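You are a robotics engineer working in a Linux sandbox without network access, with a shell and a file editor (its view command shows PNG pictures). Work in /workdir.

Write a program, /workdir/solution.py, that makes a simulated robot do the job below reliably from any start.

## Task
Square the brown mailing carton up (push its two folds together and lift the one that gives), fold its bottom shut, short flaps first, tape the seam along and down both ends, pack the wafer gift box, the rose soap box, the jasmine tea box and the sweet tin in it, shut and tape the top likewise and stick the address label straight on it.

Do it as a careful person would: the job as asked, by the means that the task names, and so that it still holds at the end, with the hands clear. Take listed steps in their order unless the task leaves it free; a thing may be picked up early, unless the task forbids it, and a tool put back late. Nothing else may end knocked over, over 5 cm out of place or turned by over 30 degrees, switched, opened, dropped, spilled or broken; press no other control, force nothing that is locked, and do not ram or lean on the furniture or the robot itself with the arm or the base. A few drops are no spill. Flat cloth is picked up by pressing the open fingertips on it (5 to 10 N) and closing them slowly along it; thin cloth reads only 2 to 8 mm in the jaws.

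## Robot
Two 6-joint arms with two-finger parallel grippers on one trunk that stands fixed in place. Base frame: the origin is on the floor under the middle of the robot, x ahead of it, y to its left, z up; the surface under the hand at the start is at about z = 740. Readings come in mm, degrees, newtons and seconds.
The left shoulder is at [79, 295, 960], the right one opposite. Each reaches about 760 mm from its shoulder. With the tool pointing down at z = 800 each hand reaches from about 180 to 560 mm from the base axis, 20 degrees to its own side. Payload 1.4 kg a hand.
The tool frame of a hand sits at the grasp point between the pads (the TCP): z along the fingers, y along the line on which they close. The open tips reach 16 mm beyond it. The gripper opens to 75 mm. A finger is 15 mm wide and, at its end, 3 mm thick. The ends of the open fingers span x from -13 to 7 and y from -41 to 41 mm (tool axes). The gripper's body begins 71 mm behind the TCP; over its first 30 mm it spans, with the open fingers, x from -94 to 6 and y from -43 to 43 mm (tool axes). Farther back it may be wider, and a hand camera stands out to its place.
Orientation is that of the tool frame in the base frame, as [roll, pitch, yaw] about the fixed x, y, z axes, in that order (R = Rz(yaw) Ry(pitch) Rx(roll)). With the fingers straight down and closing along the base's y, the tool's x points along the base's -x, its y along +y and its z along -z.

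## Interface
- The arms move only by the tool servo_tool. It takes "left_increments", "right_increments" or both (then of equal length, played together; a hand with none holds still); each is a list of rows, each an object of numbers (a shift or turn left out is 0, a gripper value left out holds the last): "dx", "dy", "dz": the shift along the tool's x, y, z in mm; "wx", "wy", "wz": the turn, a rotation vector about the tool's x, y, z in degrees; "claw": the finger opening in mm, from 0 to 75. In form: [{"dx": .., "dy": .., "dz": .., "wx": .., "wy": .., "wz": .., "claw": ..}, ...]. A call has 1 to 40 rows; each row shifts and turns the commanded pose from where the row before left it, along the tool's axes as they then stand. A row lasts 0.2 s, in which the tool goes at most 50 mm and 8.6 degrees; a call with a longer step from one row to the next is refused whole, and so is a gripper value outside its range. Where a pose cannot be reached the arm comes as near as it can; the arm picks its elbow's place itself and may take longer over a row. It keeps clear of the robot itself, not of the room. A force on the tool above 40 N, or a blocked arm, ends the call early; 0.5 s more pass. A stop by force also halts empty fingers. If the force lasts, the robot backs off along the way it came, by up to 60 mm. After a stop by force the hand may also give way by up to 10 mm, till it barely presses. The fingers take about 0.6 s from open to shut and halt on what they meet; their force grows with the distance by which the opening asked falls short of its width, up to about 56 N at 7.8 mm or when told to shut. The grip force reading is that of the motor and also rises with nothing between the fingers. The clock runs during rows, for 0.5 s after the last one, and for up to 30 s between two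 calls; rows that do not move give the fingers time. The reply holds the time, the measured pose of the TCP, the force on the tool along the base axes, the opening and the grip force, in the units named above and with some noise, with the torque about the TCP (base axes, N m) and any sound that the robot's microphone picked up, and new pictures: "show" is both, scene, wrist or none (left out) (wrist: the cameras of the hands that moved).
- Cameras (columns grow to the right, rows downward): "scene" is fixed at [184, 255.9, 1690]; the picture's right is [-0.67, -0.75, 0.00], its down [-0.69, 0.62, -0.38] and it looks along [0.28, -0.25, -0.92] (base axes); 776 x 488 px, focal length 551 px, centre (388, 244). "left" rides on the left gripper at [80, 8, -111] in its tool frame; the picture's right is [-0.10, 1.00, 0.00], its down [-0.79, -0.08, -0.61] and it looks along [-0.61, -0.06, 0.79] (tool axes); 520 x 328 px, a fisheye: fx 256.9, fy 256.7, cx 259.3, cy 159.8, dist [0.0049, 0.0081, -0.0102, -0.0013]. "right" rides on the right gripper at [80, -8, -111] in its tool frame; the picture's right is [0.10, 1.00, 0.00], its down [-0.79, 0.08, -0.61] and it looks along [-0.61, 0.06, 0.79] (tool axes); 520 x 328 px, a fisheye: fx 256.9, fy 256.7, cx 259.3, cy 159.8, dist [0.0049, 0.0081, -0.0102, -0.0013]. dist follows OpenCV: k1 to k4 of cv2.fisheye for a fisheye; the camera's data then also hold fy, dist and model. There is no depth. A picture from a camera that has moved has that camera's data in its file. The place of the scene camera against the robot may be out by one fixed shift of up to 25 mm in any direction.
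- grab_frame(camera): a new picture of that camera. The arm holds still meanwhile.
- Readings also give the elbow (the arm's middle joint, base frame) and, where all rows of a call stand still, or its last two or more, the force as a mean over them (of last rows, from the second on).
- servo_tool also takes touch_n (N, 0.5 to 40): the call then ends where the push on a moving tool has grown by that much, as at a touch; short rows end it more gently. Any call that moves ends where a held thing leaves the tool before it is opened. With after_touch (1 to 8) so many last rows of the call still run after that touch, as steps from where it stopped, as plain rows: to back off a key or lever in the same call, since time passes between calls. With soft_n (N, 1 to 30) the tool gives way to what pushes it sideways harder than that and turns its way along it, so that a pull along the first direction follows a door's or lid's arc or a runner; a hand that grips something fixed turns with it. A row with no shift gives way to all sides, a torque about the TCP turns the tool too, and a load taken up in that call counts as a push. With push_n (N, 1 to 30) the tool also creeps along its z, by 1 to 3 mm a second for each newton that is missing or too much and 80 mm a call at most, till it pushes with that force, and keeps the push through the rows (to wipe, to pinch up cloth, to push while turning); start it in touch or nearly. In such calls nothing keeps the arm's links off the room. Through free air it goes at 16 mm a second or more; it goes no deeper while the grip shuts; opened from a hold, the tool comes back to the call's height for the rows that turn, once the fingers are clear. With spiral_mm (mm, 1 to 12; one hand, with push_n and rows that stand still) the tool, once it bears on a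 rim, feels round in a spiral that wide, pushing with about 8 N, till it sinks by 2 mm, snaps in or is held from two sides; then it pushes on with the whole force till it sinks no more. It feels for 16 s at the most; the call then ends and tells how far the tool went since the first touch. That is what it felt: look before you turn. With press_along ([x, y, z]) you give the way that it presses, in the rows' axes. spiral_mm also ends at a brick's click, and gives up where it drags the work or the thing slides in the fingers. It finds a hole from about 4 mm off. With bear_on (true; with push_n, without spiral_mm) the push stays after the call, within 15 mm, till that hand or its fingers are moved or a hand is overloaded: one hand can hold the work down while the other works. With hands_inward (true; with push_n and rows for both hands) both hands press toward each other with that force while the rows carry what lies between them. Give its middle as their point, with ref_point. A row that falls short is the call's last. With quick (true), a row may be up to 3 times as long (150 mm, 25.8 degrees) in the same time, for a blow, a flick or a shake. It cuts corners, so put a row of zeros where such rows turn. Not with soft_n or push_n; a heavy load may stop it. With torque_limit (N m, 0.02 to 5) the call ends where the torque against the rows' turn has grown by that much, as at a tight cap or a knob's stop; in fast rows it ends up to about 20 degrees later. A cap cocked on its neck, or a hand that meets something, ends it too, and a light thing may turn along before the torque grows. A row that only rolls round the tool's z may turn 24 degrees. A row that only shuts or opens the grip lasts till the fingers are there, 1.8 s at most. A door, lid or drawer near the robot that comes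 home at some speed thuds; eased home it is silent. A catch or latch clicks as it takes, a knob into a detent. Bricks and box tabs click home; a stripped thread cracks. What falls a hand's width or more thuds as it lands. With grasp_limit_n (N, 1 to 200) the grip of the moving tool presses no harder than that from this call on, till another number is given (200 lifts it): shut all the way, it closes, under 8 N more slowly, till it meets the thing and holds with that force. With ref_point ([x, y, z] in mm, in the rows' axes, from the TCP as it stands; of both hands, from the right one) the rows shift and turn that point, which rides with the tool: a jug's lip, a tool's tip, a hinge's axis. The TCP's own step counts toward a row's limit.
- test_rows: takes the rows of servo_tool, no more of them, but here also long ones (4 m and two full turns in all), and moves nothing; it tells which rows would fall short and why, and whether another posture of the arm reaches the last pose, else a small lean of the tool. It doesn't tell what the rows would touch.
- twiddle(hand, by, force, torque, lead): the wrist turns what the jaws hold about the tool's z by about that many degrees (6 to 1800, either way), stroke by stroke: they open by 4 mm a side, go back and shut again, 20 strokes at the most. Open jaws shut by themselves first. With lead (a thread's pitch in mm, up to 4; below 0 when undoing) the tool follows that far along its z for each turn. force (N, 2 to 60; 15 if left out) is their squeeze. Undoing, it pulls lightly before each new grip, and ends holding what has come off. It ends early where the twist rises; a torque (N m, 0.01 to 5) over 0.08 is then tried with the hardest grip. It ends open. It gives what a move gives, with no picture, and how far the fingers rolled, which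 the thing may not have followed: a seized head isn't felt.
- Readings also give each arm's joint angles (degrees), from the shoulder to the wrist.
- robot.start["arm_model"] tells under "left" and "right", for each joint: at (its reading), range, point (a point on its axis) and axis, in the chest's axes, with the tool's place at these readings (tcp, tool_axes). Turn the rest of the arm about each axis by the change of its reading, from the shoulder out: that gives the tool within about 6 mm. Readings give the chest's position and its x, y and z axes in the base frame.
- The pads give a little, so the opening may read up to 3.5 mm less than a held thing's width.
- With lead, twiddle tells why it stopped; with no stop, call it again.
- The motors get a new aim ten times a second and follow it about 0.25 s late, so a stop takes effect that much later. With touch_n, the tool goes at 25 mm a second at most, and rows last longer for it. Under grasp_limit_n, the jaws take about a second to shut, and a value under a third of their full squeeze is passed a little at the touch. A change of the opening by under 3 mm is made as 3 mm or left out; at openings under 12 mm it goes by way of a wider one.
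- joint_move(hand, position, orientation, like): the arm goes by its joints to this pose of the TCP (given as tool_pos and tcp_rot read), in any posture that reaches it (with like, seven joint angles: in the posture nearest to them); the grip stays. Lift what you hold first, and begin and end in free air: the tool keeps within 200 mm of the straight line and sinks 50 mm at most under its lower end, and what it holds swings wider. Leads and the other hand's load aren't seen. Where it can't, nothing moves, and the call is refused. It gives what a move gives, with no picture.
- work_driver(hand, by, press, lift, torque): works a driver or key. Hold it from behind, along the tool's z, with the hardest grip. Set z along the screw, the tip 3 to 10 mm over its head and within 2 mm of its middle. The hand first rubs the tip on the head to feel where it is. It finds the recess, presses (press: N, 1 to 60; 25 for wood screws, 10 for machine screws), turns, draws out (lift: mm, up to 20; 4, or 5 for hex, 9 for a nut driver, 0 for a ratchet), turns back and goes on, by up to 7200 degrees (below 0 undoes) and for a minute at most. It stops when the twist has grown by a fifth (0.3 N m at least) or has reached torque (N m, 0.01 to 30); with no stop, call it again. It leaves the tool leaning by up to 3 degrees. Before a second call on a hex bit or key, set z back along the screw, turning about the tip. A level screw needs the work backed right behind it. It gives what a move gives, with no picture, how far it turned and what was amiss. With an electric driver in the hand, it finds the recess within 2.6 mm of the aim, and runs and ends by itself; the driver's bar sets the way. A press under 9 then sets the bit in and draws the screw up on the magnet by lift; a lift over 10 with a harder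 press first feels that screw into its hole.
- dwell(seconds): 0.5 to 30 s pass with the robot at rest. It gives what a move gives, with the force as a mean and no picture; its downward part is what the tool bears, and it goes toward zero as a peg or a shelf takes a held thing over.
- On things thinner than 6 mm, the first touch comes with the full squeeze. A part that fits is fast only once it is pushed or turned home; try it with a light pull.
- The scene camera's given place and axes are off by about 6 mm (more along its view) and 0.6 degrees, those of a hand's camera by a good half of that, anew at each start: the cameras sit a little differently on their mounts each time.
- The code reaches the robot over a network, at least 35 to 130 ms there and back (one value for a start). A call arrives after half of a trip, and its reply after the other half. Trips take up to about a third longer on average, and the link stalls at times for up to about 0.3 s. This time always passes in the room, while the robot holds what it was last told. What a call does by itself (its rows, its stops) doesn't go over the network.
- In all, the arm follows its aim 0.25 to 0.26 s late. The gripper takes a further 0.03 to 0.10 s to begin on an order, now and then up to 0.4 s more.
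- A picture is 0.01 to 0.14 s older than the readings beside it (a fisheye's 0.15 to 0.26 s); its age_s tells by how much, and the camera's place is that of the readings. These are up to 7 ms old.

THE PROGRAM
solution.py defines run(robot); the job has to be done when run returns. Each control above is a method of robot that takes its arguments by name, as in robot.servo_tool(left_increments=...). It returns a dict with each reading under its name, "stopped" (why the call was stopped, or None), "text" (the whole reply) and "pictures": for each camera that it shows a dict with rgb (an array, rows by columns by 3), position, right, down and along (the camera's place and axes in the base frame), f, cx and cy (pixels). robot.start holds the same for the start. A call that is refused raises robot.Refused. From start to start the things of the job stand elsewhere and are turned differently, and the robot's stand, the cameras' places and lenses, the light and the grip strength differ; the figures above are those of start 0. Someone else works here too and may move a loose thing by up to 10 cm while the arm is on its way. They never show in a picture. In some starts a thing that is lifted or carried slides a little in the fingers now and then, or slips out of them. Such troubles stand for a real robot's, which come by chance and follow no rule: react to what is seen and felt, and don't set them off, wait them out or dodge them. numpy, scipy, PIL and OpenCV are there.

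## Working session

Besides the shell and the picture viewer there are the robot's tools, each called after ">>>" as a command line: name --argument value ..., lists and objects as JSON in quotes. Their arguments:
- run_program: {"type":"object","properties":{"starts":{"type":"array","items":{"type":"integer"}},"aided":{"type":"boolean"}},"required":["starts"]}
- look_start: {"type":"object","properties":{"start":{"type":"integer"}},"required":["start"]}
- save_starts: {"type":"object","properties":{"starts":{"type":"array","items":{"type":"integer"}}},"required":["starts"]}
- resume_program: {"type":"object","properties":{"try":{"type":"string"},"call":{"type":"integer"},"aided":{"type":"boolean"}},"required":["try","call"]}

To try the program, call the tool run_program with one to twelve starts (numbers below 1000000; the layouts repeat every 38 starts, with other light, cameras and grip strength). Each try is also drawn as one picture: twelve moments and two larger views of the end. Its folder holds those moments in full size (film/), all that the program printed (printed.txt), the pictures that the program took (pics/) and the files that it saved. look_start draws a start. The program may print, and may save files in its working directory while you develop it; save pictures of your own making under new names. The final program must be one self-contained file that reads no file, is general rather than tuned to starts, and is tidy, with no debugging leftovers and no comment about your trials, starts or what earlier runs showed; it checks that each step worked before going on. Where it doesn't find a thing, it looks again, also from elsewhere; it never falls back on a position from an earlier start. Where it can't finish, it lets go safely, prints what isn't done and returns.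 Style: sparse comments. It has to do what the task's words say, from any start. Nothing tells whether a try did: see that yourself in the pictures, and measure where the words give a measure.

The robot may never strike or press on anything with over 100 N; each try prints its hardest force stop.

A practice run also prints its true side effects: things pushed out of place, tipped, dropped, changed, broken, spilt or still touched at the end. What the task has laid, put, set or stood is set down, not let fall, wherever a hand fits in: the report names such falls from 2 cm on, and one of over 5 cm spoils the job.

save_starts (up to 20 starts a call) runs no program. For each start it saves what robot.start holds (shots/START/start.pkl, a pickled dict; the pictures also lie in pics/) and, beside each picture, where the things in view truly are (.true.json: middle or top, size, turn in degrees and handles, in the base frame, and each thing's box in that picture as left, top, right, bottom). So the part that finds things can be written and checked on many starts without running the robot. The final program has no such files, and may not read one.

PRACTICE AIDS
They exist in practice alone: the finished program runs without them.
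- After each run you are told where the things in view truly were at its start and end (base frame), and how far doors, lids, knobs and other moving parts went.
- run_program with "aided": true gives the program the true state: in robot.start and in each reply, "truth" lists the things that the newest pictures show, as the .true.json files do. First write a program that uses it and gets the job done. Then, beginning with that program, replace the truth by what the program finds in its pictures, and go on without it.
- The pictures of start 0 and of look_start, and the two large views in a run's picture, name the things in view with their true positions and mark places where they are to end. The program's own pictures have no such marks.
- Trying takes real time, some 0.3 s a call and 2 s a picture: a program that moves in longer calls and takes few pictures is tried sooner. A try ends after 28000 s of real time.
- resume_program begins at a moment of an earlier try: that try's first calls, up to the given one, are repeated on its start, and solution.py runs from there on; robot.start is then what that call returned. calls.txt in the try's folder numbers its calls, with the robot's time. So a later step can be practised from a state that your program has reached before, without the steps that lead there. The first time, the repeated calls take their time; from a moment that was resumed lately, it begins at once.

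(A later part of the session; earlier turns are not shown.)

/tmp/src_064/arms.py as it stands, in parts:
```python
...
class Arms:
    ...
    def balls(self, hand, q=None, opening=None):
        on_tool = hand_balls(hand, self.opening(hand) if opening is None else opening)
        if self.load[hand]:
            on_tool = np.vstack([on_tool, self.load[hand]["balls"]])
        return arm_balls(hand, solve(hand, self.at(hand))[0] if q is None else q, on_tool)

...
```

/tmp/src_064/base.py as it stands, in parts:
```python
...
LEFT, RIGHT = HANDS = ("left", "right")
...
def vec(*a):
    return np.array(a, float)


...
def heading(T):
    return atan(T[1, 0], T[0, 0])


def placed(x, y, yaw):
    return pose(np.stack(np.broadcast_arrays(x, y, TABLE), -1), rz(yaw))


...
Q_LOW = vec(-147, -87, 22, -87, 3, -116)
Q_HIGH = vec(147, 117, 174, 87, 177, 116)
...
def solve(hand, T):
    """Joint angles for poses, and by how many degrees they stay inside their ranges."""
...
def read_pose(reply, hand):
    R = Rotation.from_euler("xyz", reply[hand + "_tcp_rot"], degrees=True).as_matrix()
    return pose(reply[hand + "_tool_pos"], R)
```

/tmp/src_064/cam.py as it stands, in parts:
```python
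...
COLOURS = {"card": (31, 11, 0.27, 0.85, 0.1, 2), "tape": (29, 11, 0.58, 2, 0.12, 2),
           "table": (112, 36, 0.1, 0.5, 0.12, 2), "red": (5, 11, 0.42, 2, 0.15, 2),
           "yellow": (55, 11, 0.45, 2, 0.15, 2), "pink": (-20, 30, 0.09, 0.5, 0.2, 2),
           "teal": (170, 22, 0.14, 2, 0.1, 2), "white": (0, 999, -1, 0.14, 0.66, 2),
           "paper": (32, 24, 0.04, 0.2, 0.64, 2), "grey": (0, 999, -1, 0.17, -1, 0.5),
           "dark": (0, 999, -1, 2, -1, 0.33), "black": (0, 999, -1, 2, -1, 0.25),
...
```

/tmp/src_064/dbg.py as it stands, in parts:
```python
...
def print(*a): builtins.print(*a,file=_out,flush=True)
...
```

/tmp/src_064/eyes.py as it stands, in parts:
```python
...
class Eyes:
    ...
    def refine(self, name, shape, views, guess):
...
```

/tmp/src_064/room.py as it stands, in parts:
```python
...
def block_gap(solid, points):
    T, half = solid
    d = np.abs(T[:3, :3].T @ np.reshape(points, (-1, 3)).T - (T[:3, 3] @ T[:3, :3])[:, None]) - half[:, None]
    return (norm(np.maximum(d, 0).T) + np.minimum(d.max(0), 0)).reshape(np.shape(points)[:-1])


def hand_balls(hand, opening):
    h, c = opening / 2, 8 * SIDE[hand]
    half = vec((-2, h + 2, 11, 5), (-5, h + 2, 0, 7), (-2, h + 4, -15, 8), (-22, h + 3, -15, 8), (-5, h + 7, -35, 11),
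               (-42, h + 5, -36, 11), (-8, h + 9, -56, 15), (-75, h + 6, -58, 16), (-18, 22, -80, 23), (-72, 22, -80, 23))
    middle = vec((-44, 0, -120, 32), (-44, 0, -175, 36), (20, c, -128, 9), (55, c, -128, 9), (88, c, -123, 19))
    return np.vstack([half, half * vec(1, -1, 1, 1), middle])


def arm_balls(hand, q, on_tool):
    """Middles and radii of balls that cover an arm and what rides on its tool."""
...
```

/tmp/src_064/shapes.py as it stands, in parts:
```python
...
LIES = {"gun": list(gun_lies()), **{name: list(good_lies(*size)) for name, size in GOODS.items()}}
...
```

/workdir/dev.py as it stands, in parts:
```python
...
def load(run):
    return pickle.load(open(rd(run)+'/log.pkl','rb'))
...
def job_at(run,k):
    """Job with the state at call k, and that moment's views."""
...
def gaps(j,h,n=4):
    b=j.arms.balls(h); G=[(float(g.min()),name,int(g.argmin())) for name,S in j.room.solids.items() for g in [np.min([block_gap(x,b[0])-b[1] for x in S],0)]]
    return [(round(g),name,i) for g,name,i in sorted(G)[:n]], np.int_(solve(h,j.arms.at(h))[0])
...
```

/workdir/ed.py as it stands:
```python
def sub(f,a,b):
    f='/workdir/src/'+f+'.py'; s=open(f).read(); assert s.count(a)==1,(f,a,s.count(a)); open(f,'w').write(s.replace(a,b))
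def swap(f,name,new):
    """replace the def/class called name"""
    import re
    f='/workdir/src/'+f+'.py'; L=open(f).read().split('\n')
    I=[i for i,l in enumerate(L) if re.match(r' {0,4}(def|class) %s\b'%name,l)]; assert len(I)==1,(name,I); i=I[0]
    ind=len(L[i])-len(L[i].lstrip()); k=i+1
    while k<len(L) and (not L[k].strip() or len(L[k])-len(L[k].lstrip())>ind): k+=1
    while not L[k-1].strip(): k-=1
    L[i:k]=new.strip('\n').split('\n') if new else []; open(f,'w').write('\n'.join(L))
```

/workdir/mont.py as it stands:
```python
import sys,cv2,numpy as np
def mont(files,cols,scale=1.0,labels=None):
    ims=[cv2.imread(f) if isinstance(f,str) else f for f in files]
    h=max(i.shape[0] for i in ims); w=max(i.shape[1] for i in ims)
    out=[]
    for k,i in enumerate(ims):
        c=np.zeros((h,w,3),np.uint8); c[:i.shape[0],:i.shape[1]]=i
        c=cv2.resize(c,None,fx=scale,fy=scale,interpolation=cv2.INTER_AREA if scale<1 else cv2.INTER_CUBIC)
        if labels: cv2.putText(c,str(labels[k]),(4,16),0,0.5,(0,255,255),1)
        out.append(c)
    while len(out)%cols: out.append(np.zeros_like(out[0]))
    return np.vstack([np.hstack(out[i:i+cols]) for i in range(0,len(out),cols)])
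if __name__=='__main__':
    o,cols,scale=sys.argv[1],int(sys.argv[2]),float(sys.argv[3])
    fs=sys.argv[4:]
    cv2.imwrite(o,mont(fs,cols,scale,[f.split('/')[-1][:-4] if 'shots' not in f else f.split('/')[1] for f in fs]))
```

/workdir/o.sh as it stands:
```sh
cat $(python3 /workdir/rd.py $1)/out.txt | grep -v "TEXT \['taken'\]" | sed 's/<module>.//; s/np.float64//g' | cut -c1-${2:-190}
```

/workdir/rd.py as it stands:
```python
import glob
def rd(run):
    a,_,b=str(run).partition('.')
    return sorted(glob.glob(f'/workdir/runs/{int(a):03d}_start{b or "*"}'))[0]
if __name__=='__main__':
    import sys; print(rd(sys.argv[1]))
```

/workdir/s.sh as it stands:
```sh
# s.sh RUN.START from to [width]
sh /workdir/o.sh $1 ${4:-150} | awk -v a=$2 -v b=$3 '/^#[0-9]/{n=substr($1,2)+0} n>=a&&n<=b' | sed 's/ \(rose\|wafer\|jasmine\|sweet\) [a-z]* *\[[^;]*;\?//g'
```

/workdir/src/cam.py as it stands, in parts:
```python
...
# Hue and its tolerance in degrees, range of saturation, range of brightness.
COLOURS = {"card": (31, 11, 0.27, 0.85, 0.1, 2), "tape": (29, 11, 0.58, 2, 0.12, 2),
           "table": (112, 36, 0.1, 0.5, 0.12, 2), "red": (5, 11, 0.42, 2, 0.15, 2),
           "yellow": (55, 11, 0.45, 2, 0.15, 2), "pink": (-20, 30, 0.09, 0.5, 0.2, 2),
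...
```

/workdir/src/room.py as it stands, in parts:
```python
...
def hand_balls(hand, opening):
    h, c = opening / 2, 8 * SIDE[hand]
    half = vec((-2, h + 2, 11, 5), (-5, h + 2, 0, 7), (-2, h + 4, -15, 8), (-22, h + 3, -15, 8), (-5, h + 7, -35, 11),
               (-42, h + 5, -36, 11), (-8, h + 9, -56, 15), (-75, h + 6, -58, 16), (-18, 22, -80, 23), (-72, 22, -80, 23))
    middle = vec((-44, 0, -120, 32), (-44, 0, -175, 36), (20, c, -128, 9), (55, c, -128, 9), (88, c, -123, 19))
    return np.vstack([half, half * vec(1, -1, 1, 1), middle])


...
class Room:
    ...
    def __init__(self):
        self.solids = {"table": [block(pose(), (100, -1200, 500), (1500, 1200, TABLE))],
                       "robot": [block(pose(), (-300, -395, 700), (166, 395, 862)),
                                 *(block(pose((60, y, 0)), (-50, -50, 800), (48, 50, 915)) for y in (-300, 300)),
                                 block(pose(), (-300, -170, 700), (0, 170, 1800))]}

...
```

View /workdir/v/a.png

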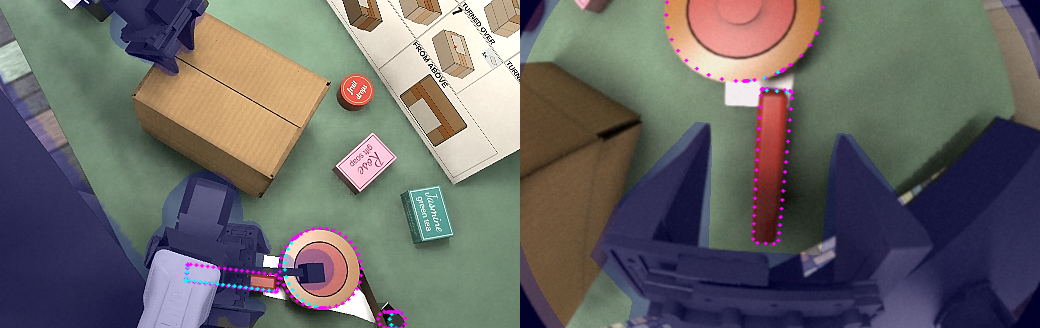

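```bash
cd /workdir && export OMP_NUM_THREADS=1 && cat > /tmp/e.py <<'E'
from dev import *
import re,io,contextlib
runs=sorted(glob.glob('runs/06[34]_start*'))
variants={'old':dict(tape=(29, 11, 0.58, 2, 0.12, 2),red=(5, 11, 0.42, 2, 0.15, 2)),
 'a':dict(tape=(31, 13, 0.25, 2, 0.12, 2),red=(5, 11, 0.42, 2, 0.15, 2)),
 'b':dict(tape=(33, 15, 0.22, 2, 0.12, 2),red=(6, 12, 0.28, 2, 0.15, 2)),
 'c':dict(tape=(36, 18, 0.2, 2, 0.12, 2),red=(6, 12, 0.28, 2, 0.15, 2))}
for d in runs:
    run='%d.%s'%(int(d.split('/')[-1][:3]),d.split('start')[-1])
    txt=open(rd(run)+'/out.txt').read()
    ms=[(float(x.group(1)),int(re.findall(r'\n#(\d+)',txt[:x.start()])[-1]),vec(*map(int,x.group(2,3,4)))) for x in re.finditer(r'   gun \[\(\d+, ([\d.]+), \d+, 0\).*?\] \[ *(-?\d+) +(-?\d+)\] (-?\d+)',txt) if '\n#' in txt[:x.start()]]
    ms=sorted([m for m in ms if m[1]>6],key=lambda m:m[0])[:2]
    for sc,k,p in ms:
        j,V=job_at(run,k); out=[]
        for n,var in variants.items():
            COLOURS.update(var)
            for v in V.values(): v.maps={}
            t=j.eyes.refine('gun',LIES['gun'][0],list(V.values()),placed(*p)); out+=['%s %d %.2f %d'%(n,t['count'],t['share'],t['colour']),np.int_(np.r_[t['T'][:2,3],heading(t['T'])]-p)]
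        print(run,k,sc,*out)
E
python3 - < /tmp/e.py
```

```text
63.10 155 0.7 old 139 0.69 42 [0 0 0] a 168 0.83 41 [0 0 0] b 169 0.83 49 [1 0 0] c 169 0.83 49 [0 0 0]
63.10 587 0.71 old 140 0.72 42 [1 0 0] a 154 0.78 42 [1 0 0] b 162 0.82 49 [1 0 1] c 162 0.82 49 [1 0 1]
63.11 604 0.48 old 75 0.48 65 [0 0 0] a 95 0.60 69 [ 0 -1  1] b 99 0.62 69 [0 0 1] c 103 0.65 69 [0 0 1]
63.11 617 0.52 old 138 0.52 65 [-1  0  1] a 156 0.58 71 [0 0 1] b 160 0.59 73 [0 0 1] c 158 0.59 73 [0 0 1]
63.13 469 0.55 old 108 0.56 44 [0 0 0] a 118 0.58 48 [ 1 -3 -1] b 121 0.59 48 [ 1 -3 -1] c 115 0.56 48 [ 1 -3 -1]
63.13 110 0.56 old 110 0.57 44 [0 0 0] a 118 0.58 50 [ 0 -2  0] b 109 0.53 51 [ 0 -2  0] c 108 0.52 51 [ 0 -2  0]
63.2 138 0.59 old 105 0.59 31 [0 0 0] a 117 0.63 41 [ 3 -3 -1] b 117 0.63 52 [ 3 -3 -1] c 117 0.63 52 [ 3 -3 -1]
63.2 359 0.6 old 110 0.58 36 [0 0 0] a 110 0.62 43 [ 1 -2  0] b 105 0.59 51 [ 1 -2  0] c 106 0.59 51 [ 1 -2  0]
63.27 80 0.64 old 166 0.61 47 [0 0 1] a 175 0.65 64 [0 0 1] b 176 0.66 64 [0 0 1] c 175 0.65 64 [0 0 1]
63.27 530 0.68 old 136 0.68 39 [0 0 0] a 160 0.79 42 [ 1 -1  0] b 162 0.80 49 [ 1 -1  0] c 161 0.79 49 [ 1 -1  0]
63.4 89 0.73 old 161 0.72 29 [0 0 0] a 176 0.79 49 [0 0 0] b 179 0.80 51 [0 0 0] c 181 0.82 51 [0 0 0]
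63.4 121 0.73 old 115 0.74 48 [0 0 0] a 122 0.78 46 [ 1 -1  0] b 123 0.79 50 [ 1 -1  0] c 120 0.77 50 [ 1 -1  0]
63.8 83 0.58 old 62 0.58 43 [0 0 0] a 80 0.72 48 [ 0 -1  0] b 79 0.71 48 [ 0 -1  0] c 78 0.72 48 [ 0 -1  0]Traceback (most recent call last):
  File "<stdin>", line 18, in <module>
  File "src/eyes.py", line 48, in refine
    x, count, share = fit(views, shape.parts, lambda x: frame(x) @ shape.arrange(x[3:]), (0, 0, 0, *shape.angles),
                      ~~~^^^^^^^^^^^^^^^^^^^^^^^^^^^^^^^^^^^^^^^^^^^^^^^^^^^^^^^^^^^^^^^^^^^^^^^^^^^^^^^^^^^^^^^^^
                          (30, 30, np.ptp(shape.yaws) / 8, *shape.leeway), others=self.others(name))
                          ^^^^^^^^^^^^^^^^^^^^^^^^^^^^^^^^^^^^^^^^^^^^^^^^^^^^^^^^^^^^^^^^^^^^^^^^^^
  File "src/cam.py", line 214, in fit
    edges, expected = zip(*[find_edges(v, parts, poses, reach, others) for v in views])
    ^^^^^^^^^^^^^^^
ValueError: not enough values to unpack (expected 2, got 0)
```

```bash
cd /workdir && export OMP_NUM_THREADS=1 && sed -i "s/06\[34\]/064/; s/        j,V=job_at(run,k); out=\[\]/        j,V=job_at(run,k); out=[]\n        if not V: continue/" /tmp/e.py && python3 - < /tmp/e.py; cat ts.py
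```

```text
64.14 20 0.75 old 253 0.74 100 [0 0 0] a 263 0.76 100 [0 0 0] b 266 0.77 102 [0 0 0] c 259 0.75 102 [0 0 0]
64.14 108 0.78 old 145 0.78 40 [0 0 0] a 157 0.84 43 [0 0 0] b 155 0.83 52 [0 0 0] c 155 0.83 52 [0 0 0]
64.15 542 0.47 old 83 0.46 35 [0 1 0] a 84 0.48 40 [ 3  0 -1] b 72 0.41 47 [2 0 0] c 81 0.47 47 [2 0 0]
64.15 683 0.52 old 103 0.51 60 [0 0 0] a 106 0.52 60 [0 0 0] b 102 0.51 62 [0 0 0] c 102 0.51 62 [0 0 0]
64.16 102 0.52 old 100 0.52 38 [0 0 0] a 110 0.54 43 [ 3 -1  0] b 111 0.54 47 [ 3 -1  0] c 98 0.52 46 [ 3 -1  0]
64.16 168 0.56 old 102 0.54 40 [0 0 0] a 131 0.63 44 [1 0 0] b 112 0.59 47 [0 0 0] c 110 0.58 47 [0 0 0]
64.2 582 0.58 old 111 0.54 34 [0 0 0] a 112 0.61 41 [ 2 -2  0] b 125 0.63 50 [ 2 -2  0] c 111 0.60 50 [ 2 -2  0]
64.2 153 0.59 old 105 0.58 31 [ 1 -1  2] a 102 0.61 40 [ 4 -5  0] b 103 0.61 50 [ 4 -5  0] c 102 0.60 50 [ 4 -5  0]
64.27 79 0.61 old 178 0.60 54 [0 0 0] a 189 0.63 71 [0 0 0] b 192 0.64 71 [0 0 0] c 191 0.64 71 [0 0 0]
64.27 473 0.62 old 120 0.62 40 [0 0 0] a 133 0.67 43 [0 0 0] b 131 0.66 48 [0 0 0] c 132 0.67 48 [0 0 0]
64.4 553 0.66 old 121 0.66 40 [0 0 0] a 134 0.72 38 [0 0 0] b 136 0.73 42 [0 0 0] c 135 0.73 42 [0 0 0]
64.4 627 0.67 old 137 0.65 64 [0 0 0] a 140 0.66 64 [0 0 0] b 144 0.68 63 [0 0 0] c 143 0.68 63 [0 0 0]
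64.8 205 0.31 old 49 0.33 37 [0 0 0] a 79 0.53 43 [ 1 -4 -1] b 86 0.56 50 [ 1 -4 -1] c 91 0.59 50 [ 1 -4 -1]
64.8 167 0.34 old 51 0.38 40 [0 0 0] a 92 0.60 45 [ 2 -5 -1] b 97 0.63 51 [ 2 -5 -1] c 97 0.63 52 [ 2 -5 -1]
from dev import *
import time
class Fake:
    def __init__(s,L): s.start=L[0]
def truth(L):
    T={t['name']:t for r in L if r for t in r.get('truth') or []}
    def P(n,d=0): t=T[n]; return placed(*(t.get('centre') or t['top'])[:2],t['yaw']+d)
    o={n:P(n) for n in GOODS if n in T}
    o['flat carton']=P('brown mailing carton inside',90)@pose((45,0,0))
    for n,k,d in(('gun','red tape gun',0),('feeder','label feeder',90),('leaflet','carton leaflet',90)):
        if k in T:o[n]=P(k,d)
    return o
def stock(run):
    L=load(run); j=Job(Fake(L)); j.arms.reading=L[4]; t=time.process_time()
    j.take_stock(L[1:5]); tr=truth(L[:5])
    print(run,'%.1fs'%(time.process_time()-t),*['%s %s'%(h[0],j.arms.flaws[h][1]) for h in HANDS])
    print('   ',*['%s %s %.1f;'%(n[:5],(j.eyes.places[n]-T)[:2,3],wrap(heading(j.eyes.places[n])-heading(T),180)*(n!='sweet tin')) if n in j.eyes.places else n+' MISSING;' for n,T in tr.items()],[n for n in j.eyes.places if n not in tr])
    return j,L
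def show(j,L,views,name='a',scale=1,cols=3):
    e=j.eyes; names=list(e.places); parts=[p for n in names for p in e.shapes[n].parts]
    poses=np.vstack([e.places[n]@e.shapes[n].arrange(e.shapes[n].angles) for n in names])
    ims=[cv2.resize(overlay(v,parts,poses,None,1),(520,328)) for v in views]
    cv2.imwrite(f'v/{name}.png',mont(ims,cols,scale))
if __name__=='__main__':
    for r in sys.argv[1:]:
        j,L=stock(r)
        show(j,L,[j.eyes.view('scene',L[4])]+[j.eyes.view(h,r) for r in L[1:5] for h in HANDS],scale=.9)
```

```bash
cd /workdir && export OMP_NUM_THREADS=1 && cat src/base.py | sed -n 1,400p | grep -n "def \|^[A-Z_]* =" | head -60; cat > /tmp/e.py <<'E'
from dev import *
j,V=job_at('64.8',137)
print(gaps(j,RIGHT,5)); L=load('64.8'); print(L[137]['right_joint angles'],L[137]['right_elbow'],L[137]['right_tcp_rot'], Q_LOW,Q_HIGH)
b=j.arms.balls(RIGHT); print(np.c_[b[0],b[1]][-16:])
print(L[138]['text'][:600])
for k in (88,93): 
    j,V=job_at('64.8',k); print(gaps(j,RIGHT,5),L[k]['right_tcp_rot'])
E
python3 - < /tmp/e.py; grep -l "meet the robot" runs/*/out.txt | wc -l; grep -h -B1 "meet the robot" runs/0[3-6]*/out.txt | cut -c1-150 | head -40
```

```text
13:OTHER = {LEFT: RIGHT, RIGHT: LEFT}
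14:SIDE = {LEFT: 1.0, RIGHT: -1.0}
15:UP = np.array([0.0, 0.0, 1.0])
16:DOWN = np.diag([-1.0, 1.0, -1.0])
17:TABLE = 740.0
26:def vec(*a):
30:def norm(v):
34:def unit(v):
39:def cos(deg):
43:def sin(deg):
47:def atan(y, x):
51:def wrap(a, period=360.0):
55:def spin(axis, deg):
65:def rx(deg):
69:def ry(deg):
73:def rz(deg):
77:def turned(w):
81:def rotvec(R):
85:def pose(p=(0, 0, 0), R=np.eye(3)):
91:def inv(T):
95:def apply(T, p):
99:def shifted(T, d):
103:def raised(T, height):
107:def about(p, R):
111:def heading(T):
115:def placed(x, y, yaw):
119:def blend(A, B, s):
124:def apart(A, B):
128:def axes(z, x):
135:def down(yaw=0.0, lean=0.0, roll=0.0):
140:def tips(p, R):
148:FORE_BEND = atan(60, 245)
149:TOOL = vec(44, 0, 166.3)
150:Q_LOW = vec(-147, -87, 22, -87, 3, -116)
151:Q_HIGH = vec(147, 117, 174, 87, 177, 116)
152:STIFFNESS = vec(80, 80, 80, 10, 10, 10) * 1000 * np.pi / 180
155:def chain(hand, q):
171:def solve(hand, T):
189:def wind_up(hand, q, force, at):
196:def pressing(hand, T, force, at=(-2, 0, 14)):
201:def read_pose(reply, hand):
([(9, 'robot', 7), (43, 'gun', 10), (63, 'carton', 16), (84, 'table', 0), (181, 'rose soap box', 10)], array([ 34,  -4, 150,  31, 109, -99]))
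[34.2, -3.7, 0.0, 149.2, 33.7, 109.4, -102.8] [63.1, -297.9, 1223.1] [176.3, -19.1, -42.5] [-147.  -87.   22.  -87.    3. -116.] [147. 117. 174.  87. 177. 116.]
[[ 227.4 -202.8  938.    32. ]
 [ 214.7 -189.4  989.8   36. ]
 [ 272.9 -239.   967.1    9. ]
 [ 295.6 -262.9  978.8    9. ]
 [ 318.2 -286.6  985.2   19. ]
 [ 270.1 -154.6  985.2   36. ]
 [ 250.3 -168.3 1058.    38. ]
 [ 213.3 -193.8 1055.5   42. ]
 [  58.3 -301.1 1223.1   55. ]
 [ 188.3 -211.1 1097.2   38. ]
 [ 163.4 -228.4 1139.    38. ]
 [ 138.4 -245.7 1180.7   38. ]
 [ 113.4 -263.  1222.4   38. ]
 [  71.9 -291.7 1025.8   52. ]
 [  67.4 -294.9 1091.5   52. ]
 [  62.9 -298.  1157.3   52. ]]
t: 256.9
left_tool_pos: [288.9, 418.3, 982.5]
left_tcp_rot: [-160.1, -0.1, 179.8]
left_contact_force: [-1.0, -0.7, -1.0]
left_torque: [0.0, -0.05, 0.0]
left_opening: 74.9
left_gripper_force: 0.0
left_joint angles: [-32.6, 14.6, 0.0, 90.1, 86.5, 73.4, -34.4]
left_elbow: [133.1, 346.9, 1215.9]
right_tool_pos: [281.7, -264.4, 836.4]
right_tcp_rot: [176.6, -19.1, -42.2]
right_contact_force: [0.1, 0.2, 0.8]
right_torque: [0.0, 0.02, -0.01]
right_opening: 55.6
right_gripper_force: 0.1
right_joint angles: [34.2, -3.6, 0.0, 150.0, 32.5, 109.4, -103.2]
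right_elbow: [63.1, -297.9, 1223.1]
right hand out
([(3, 'gun', 5), (17, 'table', 10), (40, 'robot', 24), (125, 'jasmine tea box', 7), (162, 'rose soap box', 7)], array([-22,  25, 124,  30,  89,  -9])) [179.7, -4.2, 170.2]
([(17, 'table', 0), (48, 'robot', 24), (75, 'carton', 8), (138, 'rose soap box', 9), (162, 'jasmine tea box', 7)], array([  1,  19, 136,  26,  89,  46])) [-177.0, -2.9, 137.8]
3
probe [370 120 760] (-6, 0, 0) -> 1 [ 400  120 1000] spare -5 gap 65 ball 33 [ 114  274 1012] left hand would fall short: row 1, 14, 15, 16, 17, 18, 1
probe [370 300 770] (-6, 0, 0) -> 30 [202 300 770] spare 19 gap -21 ball 24 [114 308 893] left hand would fall short: row 30, 31, 32 (row 30: the arm 
probe [370 300 800] (-6, 0, 0) -> 29 [208 300 800] spare 23 gap 9 ball 24 [120 308 923] left hand would fall short: row 29, 30, 31, 32 (row 29: the ar
probe [370 300 770] (-6, 0, 0) -> 14 [298 300 770] spare 21 gap -23 ball 24 [173 308 855] left hand would fall short: row 14, 15, 16, 17, 18, 19, 20, 
probe [370 300 770] (-6, 0, 0) -> 11 [316 300 770] spare 6 gap -27 ball 24 [169 308 807] left hand would fall short: row 11, 12, 13, 14, 15, 16, 17, 1
--
#400 pick/settle r t 722.3 [288 140 806] e [ 1 -1 27] F [-0.9 -0.5 -0.4] op 74.8
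  TEXT ["right hand out of reach, approached as far as the arm can: row 2 (row 2: the arm would meet the robot's body; short by 6.0 mm and 0.0 degrees
--
#138 take_gun/pick r t 256.9 [ 282 -264  836] e [-3 -2 24] F [0.1 0.2 0.8] op 55.6
  TEXT ["right hand out of reach, approached as far as the arm can: row 1 (row 1: the arm would meet the robot's body; short by 10.0 mm and 0.0 degree
--
#176 take_gun/pick r t 324.2 [ 283 -264  832] e [-1 -2 20] F [-0.3 -0.2  0.2] op 56.0
  TEXT ["right hand out of reach, approached as far as the arm can: row 1 (row 1: the arm would meet the robot's body; short by 5.0 mm and 0.0 degrees
--
#214 take_gun/pick r t 391.0 [ 283 -264  832] e [-1 -2 20] F [0.5 0.3 1.1] op 55.6
  TEXT ["right hand out of reach, approached as far as the arm can: row 1 (row 1: the arm would meet the robot's body; short by 6.0 mm and 0.0 degrees
--
#252 take_gun/pick r t 457.4 [ 282 -265  830] e [-3 -3 18] F [-1.6 -2.6  0.2] op 56.0
  TEXT ["right hand out of reach, approached as far as the arm can: row 1 (row 1: the arm would meet the robot's body; short by 5.0 mm and 0.0 degrees
```

```bash
cd /workdir && export OMP_NUM_THREADS=1 && cat > /tmp/e.py <<'E'
from dev import *
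for run,k in (('64.8',138),('64.8',176),('64.8',252),('64.2',400)):
    j,V=job_at(run,k); print(run,k,gaps(j,RIGHT,2)); b=j.arms.balls(RIGHT)
    g=np.min([block_gap(x,b[0])-b[1] for x in j.room.solids['robot']],0); i=np.argsort(g)[:3]; print(np.c_[i,b[0][i],b[1][i],g[i]])
# least gaps reached without complaint
for d in sorted(glob.glob('runs/06[1-4]_start*')):
    run='%d.%s'%(int(d.split('/')[-1][:3]),d.split('start')[-1]); L=load(run); j,V=job_at(run,6); best=[]
    for k,r in enumerate(L):
        if r and 'left_tool_pos' in r and 'out of reach' not in r['text']:
            for h in HANDS:
                b=arm_balls(h,solve(h,read_pose(r,h))[0],hand_balls(h,r[h+'_opening']))
                g=np.min([block_gap(x,b[0])-b[1] for x in j.room.solids['robot']],0)[:29]; i=g.argmin(); best.append((round(g[i]),k,h[0],int(i),*np.int_(b[0][i]).tolist()))
    print(run,sorted(best)[:2])
E
python3 - < /tmp/e.py; grep -h "probe" runs/0*/out.txt | cut -c1-230 | head -40
```

```text
64.8 138 ([(15, 'robot', 7), (41, 'gun', 0)], array([ 34,  -4, 150,  30, 109, -99]))
[[   7.   196.6 -220.6  866.6   16.    15. ]
 [   9.   201.9 -209.2  888.4   23.    21.5]
 [   5.   224.1 -247.6  857.    11.    47.1]]
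64.8 176 ([(16, 'robot', 7), (37, 'gun', 0)], array([ 34,  -3, 150,  28, 109, -99]))
[[   7.   198.  -219.8  861.8   16.    16. ]
 [   9.   203.5 -208.2  883.6   23.    20.2]
 [   5.   225.4 -246.9  852.4   11.    48.4]]
64.8 252 ([(15, 'robot', 7), (35, 'gun', 10)], array([ 34,  -2, 151,  28, 109, -99]))
[[   7.   196.8 -220.6  859.7   16.    14.8]
 [   9.   202.3 -209.   881.4   23.    18.1]
 [   5.   224.2 -247.8  850.3   11.    47.2]]
64.2 400 ([(3, 'robot', 19), (14, 'jasmine tea box', 10)], array([  74,   50,   80,   42,  111, -107]))
[[ 19.  192.4 160.6 850.2  23.    3.4]
 [  9.  192.5 116.6 850.1  23.    3.5]
 [ 17.  197.9 182.1 828.8  16.   15.9]]
61.0 [(13, 242, 'l', 24, 198, 180, 856), (15, 370, 'l', 24, 200, 177, 848)]
61.1 [(37, 13, 'r', 24, 221, -213, 868), (44, 27, 'r', 24, 228, -299, 867)]
61.18 [(34, 346, 'l', 24, 219, 182, 849), (35, 345, 'l', 24, 219, 181, 776)]
61.27 [(23, 219, 'l', 24, 208, -158, 790), (23, 221, 'l', 24, 208, -158, 775)]
61.35 [(25, 208, 'l', 24, 210, -110, 850), (26, 207, 'l', 24, 211, -111, 865)]
61.6 [(14, 299, 'l', 24, 199, 145, 850), (15, 300, 'l', 24, 200, 144, 847)]
62.0 [(12, 238, 'l', 24, 197, 179, 843), (12, 239, 'l', 24, 197, 180, 843)]
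62.18 [(52, 30, 'l', 28, 82, 237, 1219), (60, 31, 'l', 28, 113, 185, 1201)]
62.27 [(42, 42, 'l', 17, 198, -47, 909), (55, 43, 'l', 28, 93, 226, 1216)]
62.29 [(20, 213, 'l', 24, 205, -149, 779), (21, 214, 'l', 24, 205, -150, 778)]
62.6 [(14, 259, 'l', 24, 198, 146, 846), (14, 260, 'l', 24, 199, 146, 846)]
62.9 [(40, 41, 'l', 28, 76, 226, 1218), (46, 42, 'l', 17, 195, -131, 915)]
63.10 [(13, 357, 'l', 24, 197, 184, 846), (13, 358, 'l', 24, 197, 184, 846)]
63.11 [(7, 354, 'l', 24, 191, 187, 815), (8, 355, 'l', 24, 192, 187, 815)]
63.13 [(1, 237, 'l', 24, 183, -95, 872), (1, 238, 'l', 24, 183, -95, 872)]
63.2 [(30, 65, 'l', 27, 71, 115, 1063), (32, 66, 'l', 16, 189, -4, 902)]
63.27 [(38, 316, 'l', 24, 223, -194, 778), (39, 315, 'l', 24, 223, -195, 780)]
63.4 [(50, 52, 'l', 28, 87, 226, 1217), (50, 53, 'l', 28, 87, 229, 1218)]
63.8 [(26, 59, 'l', 16, 192, 1, 892), (34, 58, 'l', 27, 75, 126, 1055)]
63.9 [(24, 241, 'l', 24, 208, -86, 867), (24, 243, 'l', 24, 208, -84, 848)]
64.14 [(48, 59, 'l', 28, 89, 219, 1215), (48, 60, 'l', 28, 90, 218, 1215)]
64.15 [(16, 435, 'l', 24, 201, 182, 781), (16, 436, 'l', 24, 201, 182, 781)]
64.16 [(37, 229, 'l', 24, 221, -101, 866), (37, 230, 'l', 24, 221, -99, 849)]
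64.2 [(2, 401, 'r', 9, 190, 119, 851), (2, 415, 'r', 24, 183, 133, 874)]
64.27 [(39, 238, 'l', 24, 224, -197, 846), (39, 243, 'l', 24, 224, -195, 851)]
64.4 [(3, 281, 'l', 24, 187, 181, 807), (5, 282, 'l', 24, 190, 180, 807)]
64.7 [(22, 311, 'l', 24, 207, -156, 783), (23, 309, 'l', 24, 208, -156, 799)]
64.8 [(8, 137, 'r', 7, 188, -232, 871), (8, 205, 'r', 7, 187, -230, 872)]
probe [370 120 770] (-6, 0, 0) -> 1 [ 400  120 1000] spare -5 gap 65 ball 33 [ 114  274 1012] left hand would fall short: row 1 (row 1: joint 4 at its end (1 is at the shoulder); short by 19.0 mm and 1.0 degrees; another posture o
probe [370 120 800] (-6, 0, 0) -> 1 [ 400  120 1000] spare -5 gap 65 ball 33 [ 114  274 1012] left hand would fall short: row 1 (row 1: joint 4 at its end (1 is at the shoulder); short by 19.0 mm and 1.0 degrees; another posture o
probe [370 120 770] (-6, 0, 0) -> 1 [ 400  120 1000] spare -5 gap 65 ball 33 [ 114  274 1012] left hand would fall short: row 1, 14, 15, 16, 17, 18, 19, 20, 21, 22, 23, 24, 25, 26, 27, 28, 29, 30, 31, 32 (row 1: joint 4 at its end
probe [370 120 770] (-6, 0, 0) -> 1 [ 400  120 1000] spare -5 gap 65 ball 33 [ 114  274 1012] left hand would fall short: row 1, 11, 12, 13, 14, 15, 16, 17, 18, 19, 20, 21, 22, 23, 24, 25, 26, 27, 28, 29, 30, 31, 32 (row 1: joint 
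probe [370 120 760] (-6, 0, 0) -> 1 [ 400  120 1000] spare -5 gap 65 ball 33 [ 114  274 1012] left hand would fall short: row 1, 14, 15, 16, 17, 18, 19, 20, 21, 22, 23, 24, 25, 26, 27, 28, 29, 30, 31, 32 (row 1: joint 4 at its end
probe [370 300 770] (-6, 0, 0) -> 30 [202 300 770] spare 19 gap -21 ball 24 [114 308 893] left hand would fall short: row 30, 31, 32 (row 30: the arm would meet the robot's body; short by 5.0 mm and 0.0 degrees; no clear posture r
probe [370 300 800] (-6, 0, 0) -> 29 [208 300 800] spare 23 gap 9 ball 24 [120 308 923] left hand would fall short: row 29, 30, 31, 32 (row 29: the arm would meet the robot's body; short by 9.0 mm and 0.0 degrees; no clear posture
probe [370 300 770] (-6, 0, 0) -> 14 [298 300 770] spare 21 gap -23 ball 24 [173 308 855] left hand would fall short: row 14, 15, 16, 17, 18, 19, 20, 21, 22, 23, 24, 25, 26, 27, 28, 29, 30, 31, 32 (row 14: the arm would meet the r
probe [370 300 770] (-6, 0, 0) -> 11 [316 300 770] spare 6 gap -27 ball 24 [169 308 807] left hand would fall short: row 11, 12, 13, 14, 15, 16, 17, 18, 19, 20, 21, 22, 23, 24, 25, 26, 27, 28, 29, 30, 31, 32 (row 11: the arm would
probe [370 300 760] (-6, 0, 0) -> 3 [364 300 760] spare -4 gap -18 ball 27 [177 300 918] left hand would fall short: row 3, 4, 5, 6, 7, 8, 9, 10, 11, 12, 13, 14, 15, 16, 17, 18, 19, 20, 21, 22, 23, 24, 25, 26, 27, 28, 29, 30, 31, 
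probe [260 120 900] (0, 0, -5) -> 1 [ 400  120 1000] spare -5 gap 65 ball 33 [ 114  274 1012] left hand would fall short: row 1 (row 1: joint 4 at its end (1 is at the shoulder); short by 19.0 mm and 1.0 degrees; another posture o
probe [ 120   30 1000] (0, 0, -5) -> 1 [ 400   30 1000] spare -16 gap 52 ball 33 [119 258 999] left hand would fall short: row 1, 2, 28, 29, 30, 31, 32 (row 1: joint 4 at its end (1 is at the shoulder); short by 64.0 mm and 3.0 de
probe [120 640 780] (0, -6, 0) -> 1 [ 400  640 1000] spare -37 gap 50 ball 33 [115 349 997] left hand would fall short: row 1, 2 (row 1: joint 4 at its end (1 is at the shoulder); short by 217.0 mm and 17.0 degrees; another postur
```

```bash
cd /workdir && export OMP_NUM_THREADS=1 && cat > /tmp/e.py <<'E'
from ed import *
sub('cam','"tape": (29, 11, 0.58, 2, 0.12, 2)','"tape": (33, 15, 0.22, 2, 0.12, 2)')
sub('cam','"red": (5, 11, 0.42, 2, 0.15, 2)','"red": (6, 12, 0.28, 2, 0.15, 2)')
sub('room','(-18, 22, -80, 23), (-72, 22, -80, 23))','(-18, 22, -80, 23), (-72, 22, -80, 23),\n               (-85, 47, -76, 12))')
sub('room','(166, 395, 862)','(172, 395, 864)')
sub('bench','''            for h in HANDS:
                if not self.arms.load[h] and (place''','''            for h in HANDS:
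                if h in cameras and not self.arms.load[h] and (place''')
E
python3 - < /tmp/e.py; sh s.sh 64.14 106 132 170 | grep -v "^    T"; sh s.sh 64.7 112 136 170 | grep -v "^    T"
```

```text
#106 seal/fold_long r t 217.8 [ 452 -100 1003] e [21 10  1] F [-1.  -0.1 -1.6] op 25.7
#108 pick/travel r t 225.1 [ 618 -334  844] e [2 1 4] F [ 1.5 -0.1  0.2] op 74.6
   gun [(145, 0.78, 40, 0)] [ 626 -280] 58 []
#111 take_gun/pick r t 226.5 [ 618 -336  816] e [1 0 4] F [ 2.9 -0.5 -0.3] op 55.7
#112 pick/settle r t 227.8 [ 616 -336  772] e [-2 -1  2] F [-1.6  0.9 -0.1] op 55.7
#113 pick/grip r t 229.0 [ 616 -336  773] e [-1 -1  3] F [-1.   0.8  0.8] op 21.8
#114 take_gun/pick r t 230.6 [ 619 -335  829] e [ 1  0 -1] F [-8.2  2.5 -4. ] op 21.8
#115 tack/travel r t 235.8 [ 456 -163 1181] e [ 5  0 11] F [ 0.5  0.  -3.3] op 21.8
      gun [  4.  -97.  241.3] a 88 side -1 twist -0 
#116 tack/roll r t 239.2 [ 451 -162 1148] e [24 11 91] F [-0.9 -1.2  6.6] op 21.8
      gun [  6.3 -95.7 207.9] a 88 side -2 twist -0 
#117 tack/roll r t 241.6 [ 430 -102 1147] e [25  5 88] F [-0.7 -3.2  6.4] op 21.8
      gun [  5.6 -32.1 206.8] a 88 side -2 twist -0 
#118 cut/roll r t 244.0 [ 471 -209 1224] e [4 0 9] F [-3.7  0.7 -8.9] op 21.8
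      gun [  4.7 -91.5 299.3] a 104 side -1 twist -0 
#119 cut/roll r t 245.2 [ 491 -265 1223] e [3 1 8] F [-3.7  1.8 -9.3] op 21.8
      gun [   3.  -149.   299.6] a 105 side -1 twist -0 
#120 tack/travel r t 246.5 [ 455 -159 1181] e [ 4  4 10] F [ 2.1 -0.4 -2. ] op 21.8
      gun [  4.2 -92.4 240.5] a 89 side -1 twist 0 
#121 tack/roll r t 250.3 [ 453 -161 1146] e [ 34  16 104] F [ 0.4 -0.4  7.5] op 21.8
      gun [  8.9 -93.2 206. ] a 89 side -2 twist -0 
#122 tack/roll r t 252.7 [ 430 -100 1146] e [ 32  12 102] F [-1.4 -2.4  8.3] op 21.8
      gun [  6.9 -30.  205.6] a 88 side -2 twist -0 
#123 cut/roll r t 255.1 [ 469 -211 1225] e [ 1 -2 10] F [-2.3  0.1 -8. ] op 21.8
      gun [  1.7 -92.2 300.5] a 105 side -1 twist -0 
#124 cut/roll r t 256.2 [ 489 -265 1222] e [1 1 7] F [-3.5  1.2 -7.2] op 21.8
      gun [   0.9 -148.3  298.9] a 105 side -1 twist -0 
#125 tack/travel r t 257.6 [ 455 -160 1180] e [4 3 9] F [ 2.1  0.4 -1.6] op 21.8
      gun [  4.2 -93.8 239.5] a 89 side -1 twist 0 
#126 tack/roll r t 261.8 [ 449 -162 1145] e [ 36  17 114] F [-2.2 -0.3 11.7] op 21.8
      gun [  2.1 -93.  204.6] a 89 side -2 twist -0 
#127 tack/roll r t 264.2 [ 430 -103 1145] e [ 38  14 112] F [ 0.5 -2.3 11. ] op 21.8
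      gun [  4.6 -35.6 204.2] a 87 side -2 twist -1 
#128 cut/roll r t 266.8 [ 470 -210 1226] e [ 3 -1 11] F [-2.3  0.6 -5.1] op 21.8
      gun [  4.4 -91.6 301.9] a 105 side -1 twist -0 
#129 cut/roll r t 267.9 [ 488 -268 1224] e [ 0 -3  9] F [-2.3  0.8 -7.5] op 21.8
      gun [  -0.2 -150.8  301. ] a 105 side -1 twist 0 
=== TROUBLE in seal: the tape did not take [tack] at call 129
#130 steps/let_go r t 268.7 [ 488 -270 1227] e [ 2 -3  7] F [-0.6  0.9 -7. ] op 21.8
      gun [   0.7 -152.8  303.4] a 105 side -1 twist 0 
#131 steps/let_go l t 270.0 [392  28 954] e [  8 -14  20] F [ 1.7 -1.1  2.4] op 35.8
      gun [   0.7 -152.7  303.4] a 105 side -1 twist 0 
   chose back off 60.4 T(385,53,1004,104) (1, 0.0s)
#132 steps/let_go l t 271.6 [ 383   46 1006] e [-2 -7  1] F [-0.1 -0.8 -1. ] op 35.8
      gun [   0.8 -152.6  303.4] a 105 side -1 twist 0 
#113 pick/travel r t 234.0 [ 539 -436  835] e [-4  2 -5] F [1.7 0.5 0.6] op 74.6
   gun [(57, 0.54, 26, 0), (56, 0.54, 26, 0), (16, 0.12, 24, 0)] [ 550 -497] -104 []
#116 take_gun/pick r t 235.8 [ 540 -440  808] e [-3  2 -4] F [1.3 0.2 0.6] op 56.5
#117 pick/settle r t 237.2 [ 540 -440  767] e [-4  2 -3] F [-0.3 -0.5  0.7] op 56.5
#118 pick/settle r t 238.2 [ 537 -440  761] e [-5  3 -4] F [ 0.2 -0.3 -0.7] op 56.5
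#119 pick/grip r t 239.4 [ 537 -441  759] e [-5  2 -6] F [2.8 0.5 0.7] op 21.8
#120 take_gun/pick r t 241.0 [ 538 -442  819] e [ -5   0 -11] F [-5.3 -0.5 -4.6] op 21.8
#121 tack/travel r t 244.8 [ 456 -171 1178] e [5 3 7] F [ 3.6 -0.5 -0.1] op 21.8
      gun [  4.8 -97.3 241.6] a 88 side -1 twist 0 
#122 tack/roll r t 248.1 [ 448 -172 1123] e [21 11 65] F [ 0.6 -0.7  4.6] op 21.8
      gun [-10.3 -97.2 187.2] a 88 side 2 twist -0 
#123 tack/roll r t 250.5 [ 425 -107 1123] e [22 11 64] F [-1.  -1.9  3.5] op 21.8
      gun [ -7.6 -28.7 187.4] a 88 side 1 twist 0 
#124 cut/roll r t 252.9 [ 472 -219 1223] e [4 0 7] F [-2.5  1.1 -7.2] op 21.8
      gun [  3.7 -91.4 301.1] a 105 side -1 twist 0 
#125 cut/roll r t 254.1 [ 491 -276 1220] e [ 2 -1  5] F [-3.4  2.2 -9.1] op 21.8
      gun [   1.3 -150.2  299.3] a 105 side -1 twist 0 
#126 tack/travel r t 255.5 [ 455 -169 1177] e [4 4 6] F [ 0.  -1.6 -5. ] op 21.8
      gun [  3.  -94.3 240.8] a 89 side -0 twist 0 
#127 tack/roll r t 259.3 [ 448 -171 1123] e [29 15 80] F [ 0.2 -0.8  7.9] op 21.8
      gun [ -9.5 -95.6 186.6] a 88 side 1 twist -0 
#128 tack/roll r t 261.6 [ 425 -109 1123] e [29 14 79] F [ 0.  -0.4  6.1] op 21.8
      gun [ -7.3 -32.2 186.5] a 88 side 1 twist -0 
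#129 cut/roll r t 264.0 [ 471 -218 1222] e [3 2 7] F [-2.8  0.  -7.1] op 21.8
      gun [  2.9 -89.7 300.9] a 105 side -1 twist 0 
#130 cut/roll r t 265.2 [ 492 -275 1219] e [3 0 4] F [-1.8  1.7 -5.8] op 21.8
      gun [   2.8 -148.9  298.9] a 105 side -1 twist 0 
#131 tack/travel r t 266.6 [ 455 -168 1176] e [4 5 5] F [ 1.6 -0.5 -2. ] op 21.8
      gun [  3.1 -93.7 239.6] a 89 side -1 twist 0 
#132 tack/roll r t 270.8 [ 447 -171 1122] e [35 17 90] F [ 0.9 -0.2 10.1] op 21.8
      gun [-12.  -95.2 185.9] a 88 side 2 twist 0 
#133 tack/roll r t 273.2 [ 426 -111 1122] e [36 15 90] F [ 1.4 -1.7  7.7] op 21.8
      gun [ -7.9 -36.6 185.8] a 87 side 1 twist -0 
#134 cut/roll r t 275.8 [ 471 -218 1222] e [3 1 7] F [-2.8  0.8 -7.8] op 21.8
      gun [  3.6 -90.  300.9] a 105 side -1 twist 0 
#135 cut/roll r t 277.0 [ 492 -276 1220] e [3 0 5] F [ 2.7  0.2 -1.5] op 21.8
      gun [   1.6 -149.2  300.1] a 105 side -1 twist 0 
=== TROUBLE in seal: the tape did not take [tack] at call 135
#136 steps/let_go r t 277.8 [ 492 -276 1221] e [ 4 -1  3] F [-1.1  0.6 -5.3] op 21.8
      gun [   3.4 -149.3  300.9] a 105 side -1 twist 0 
```

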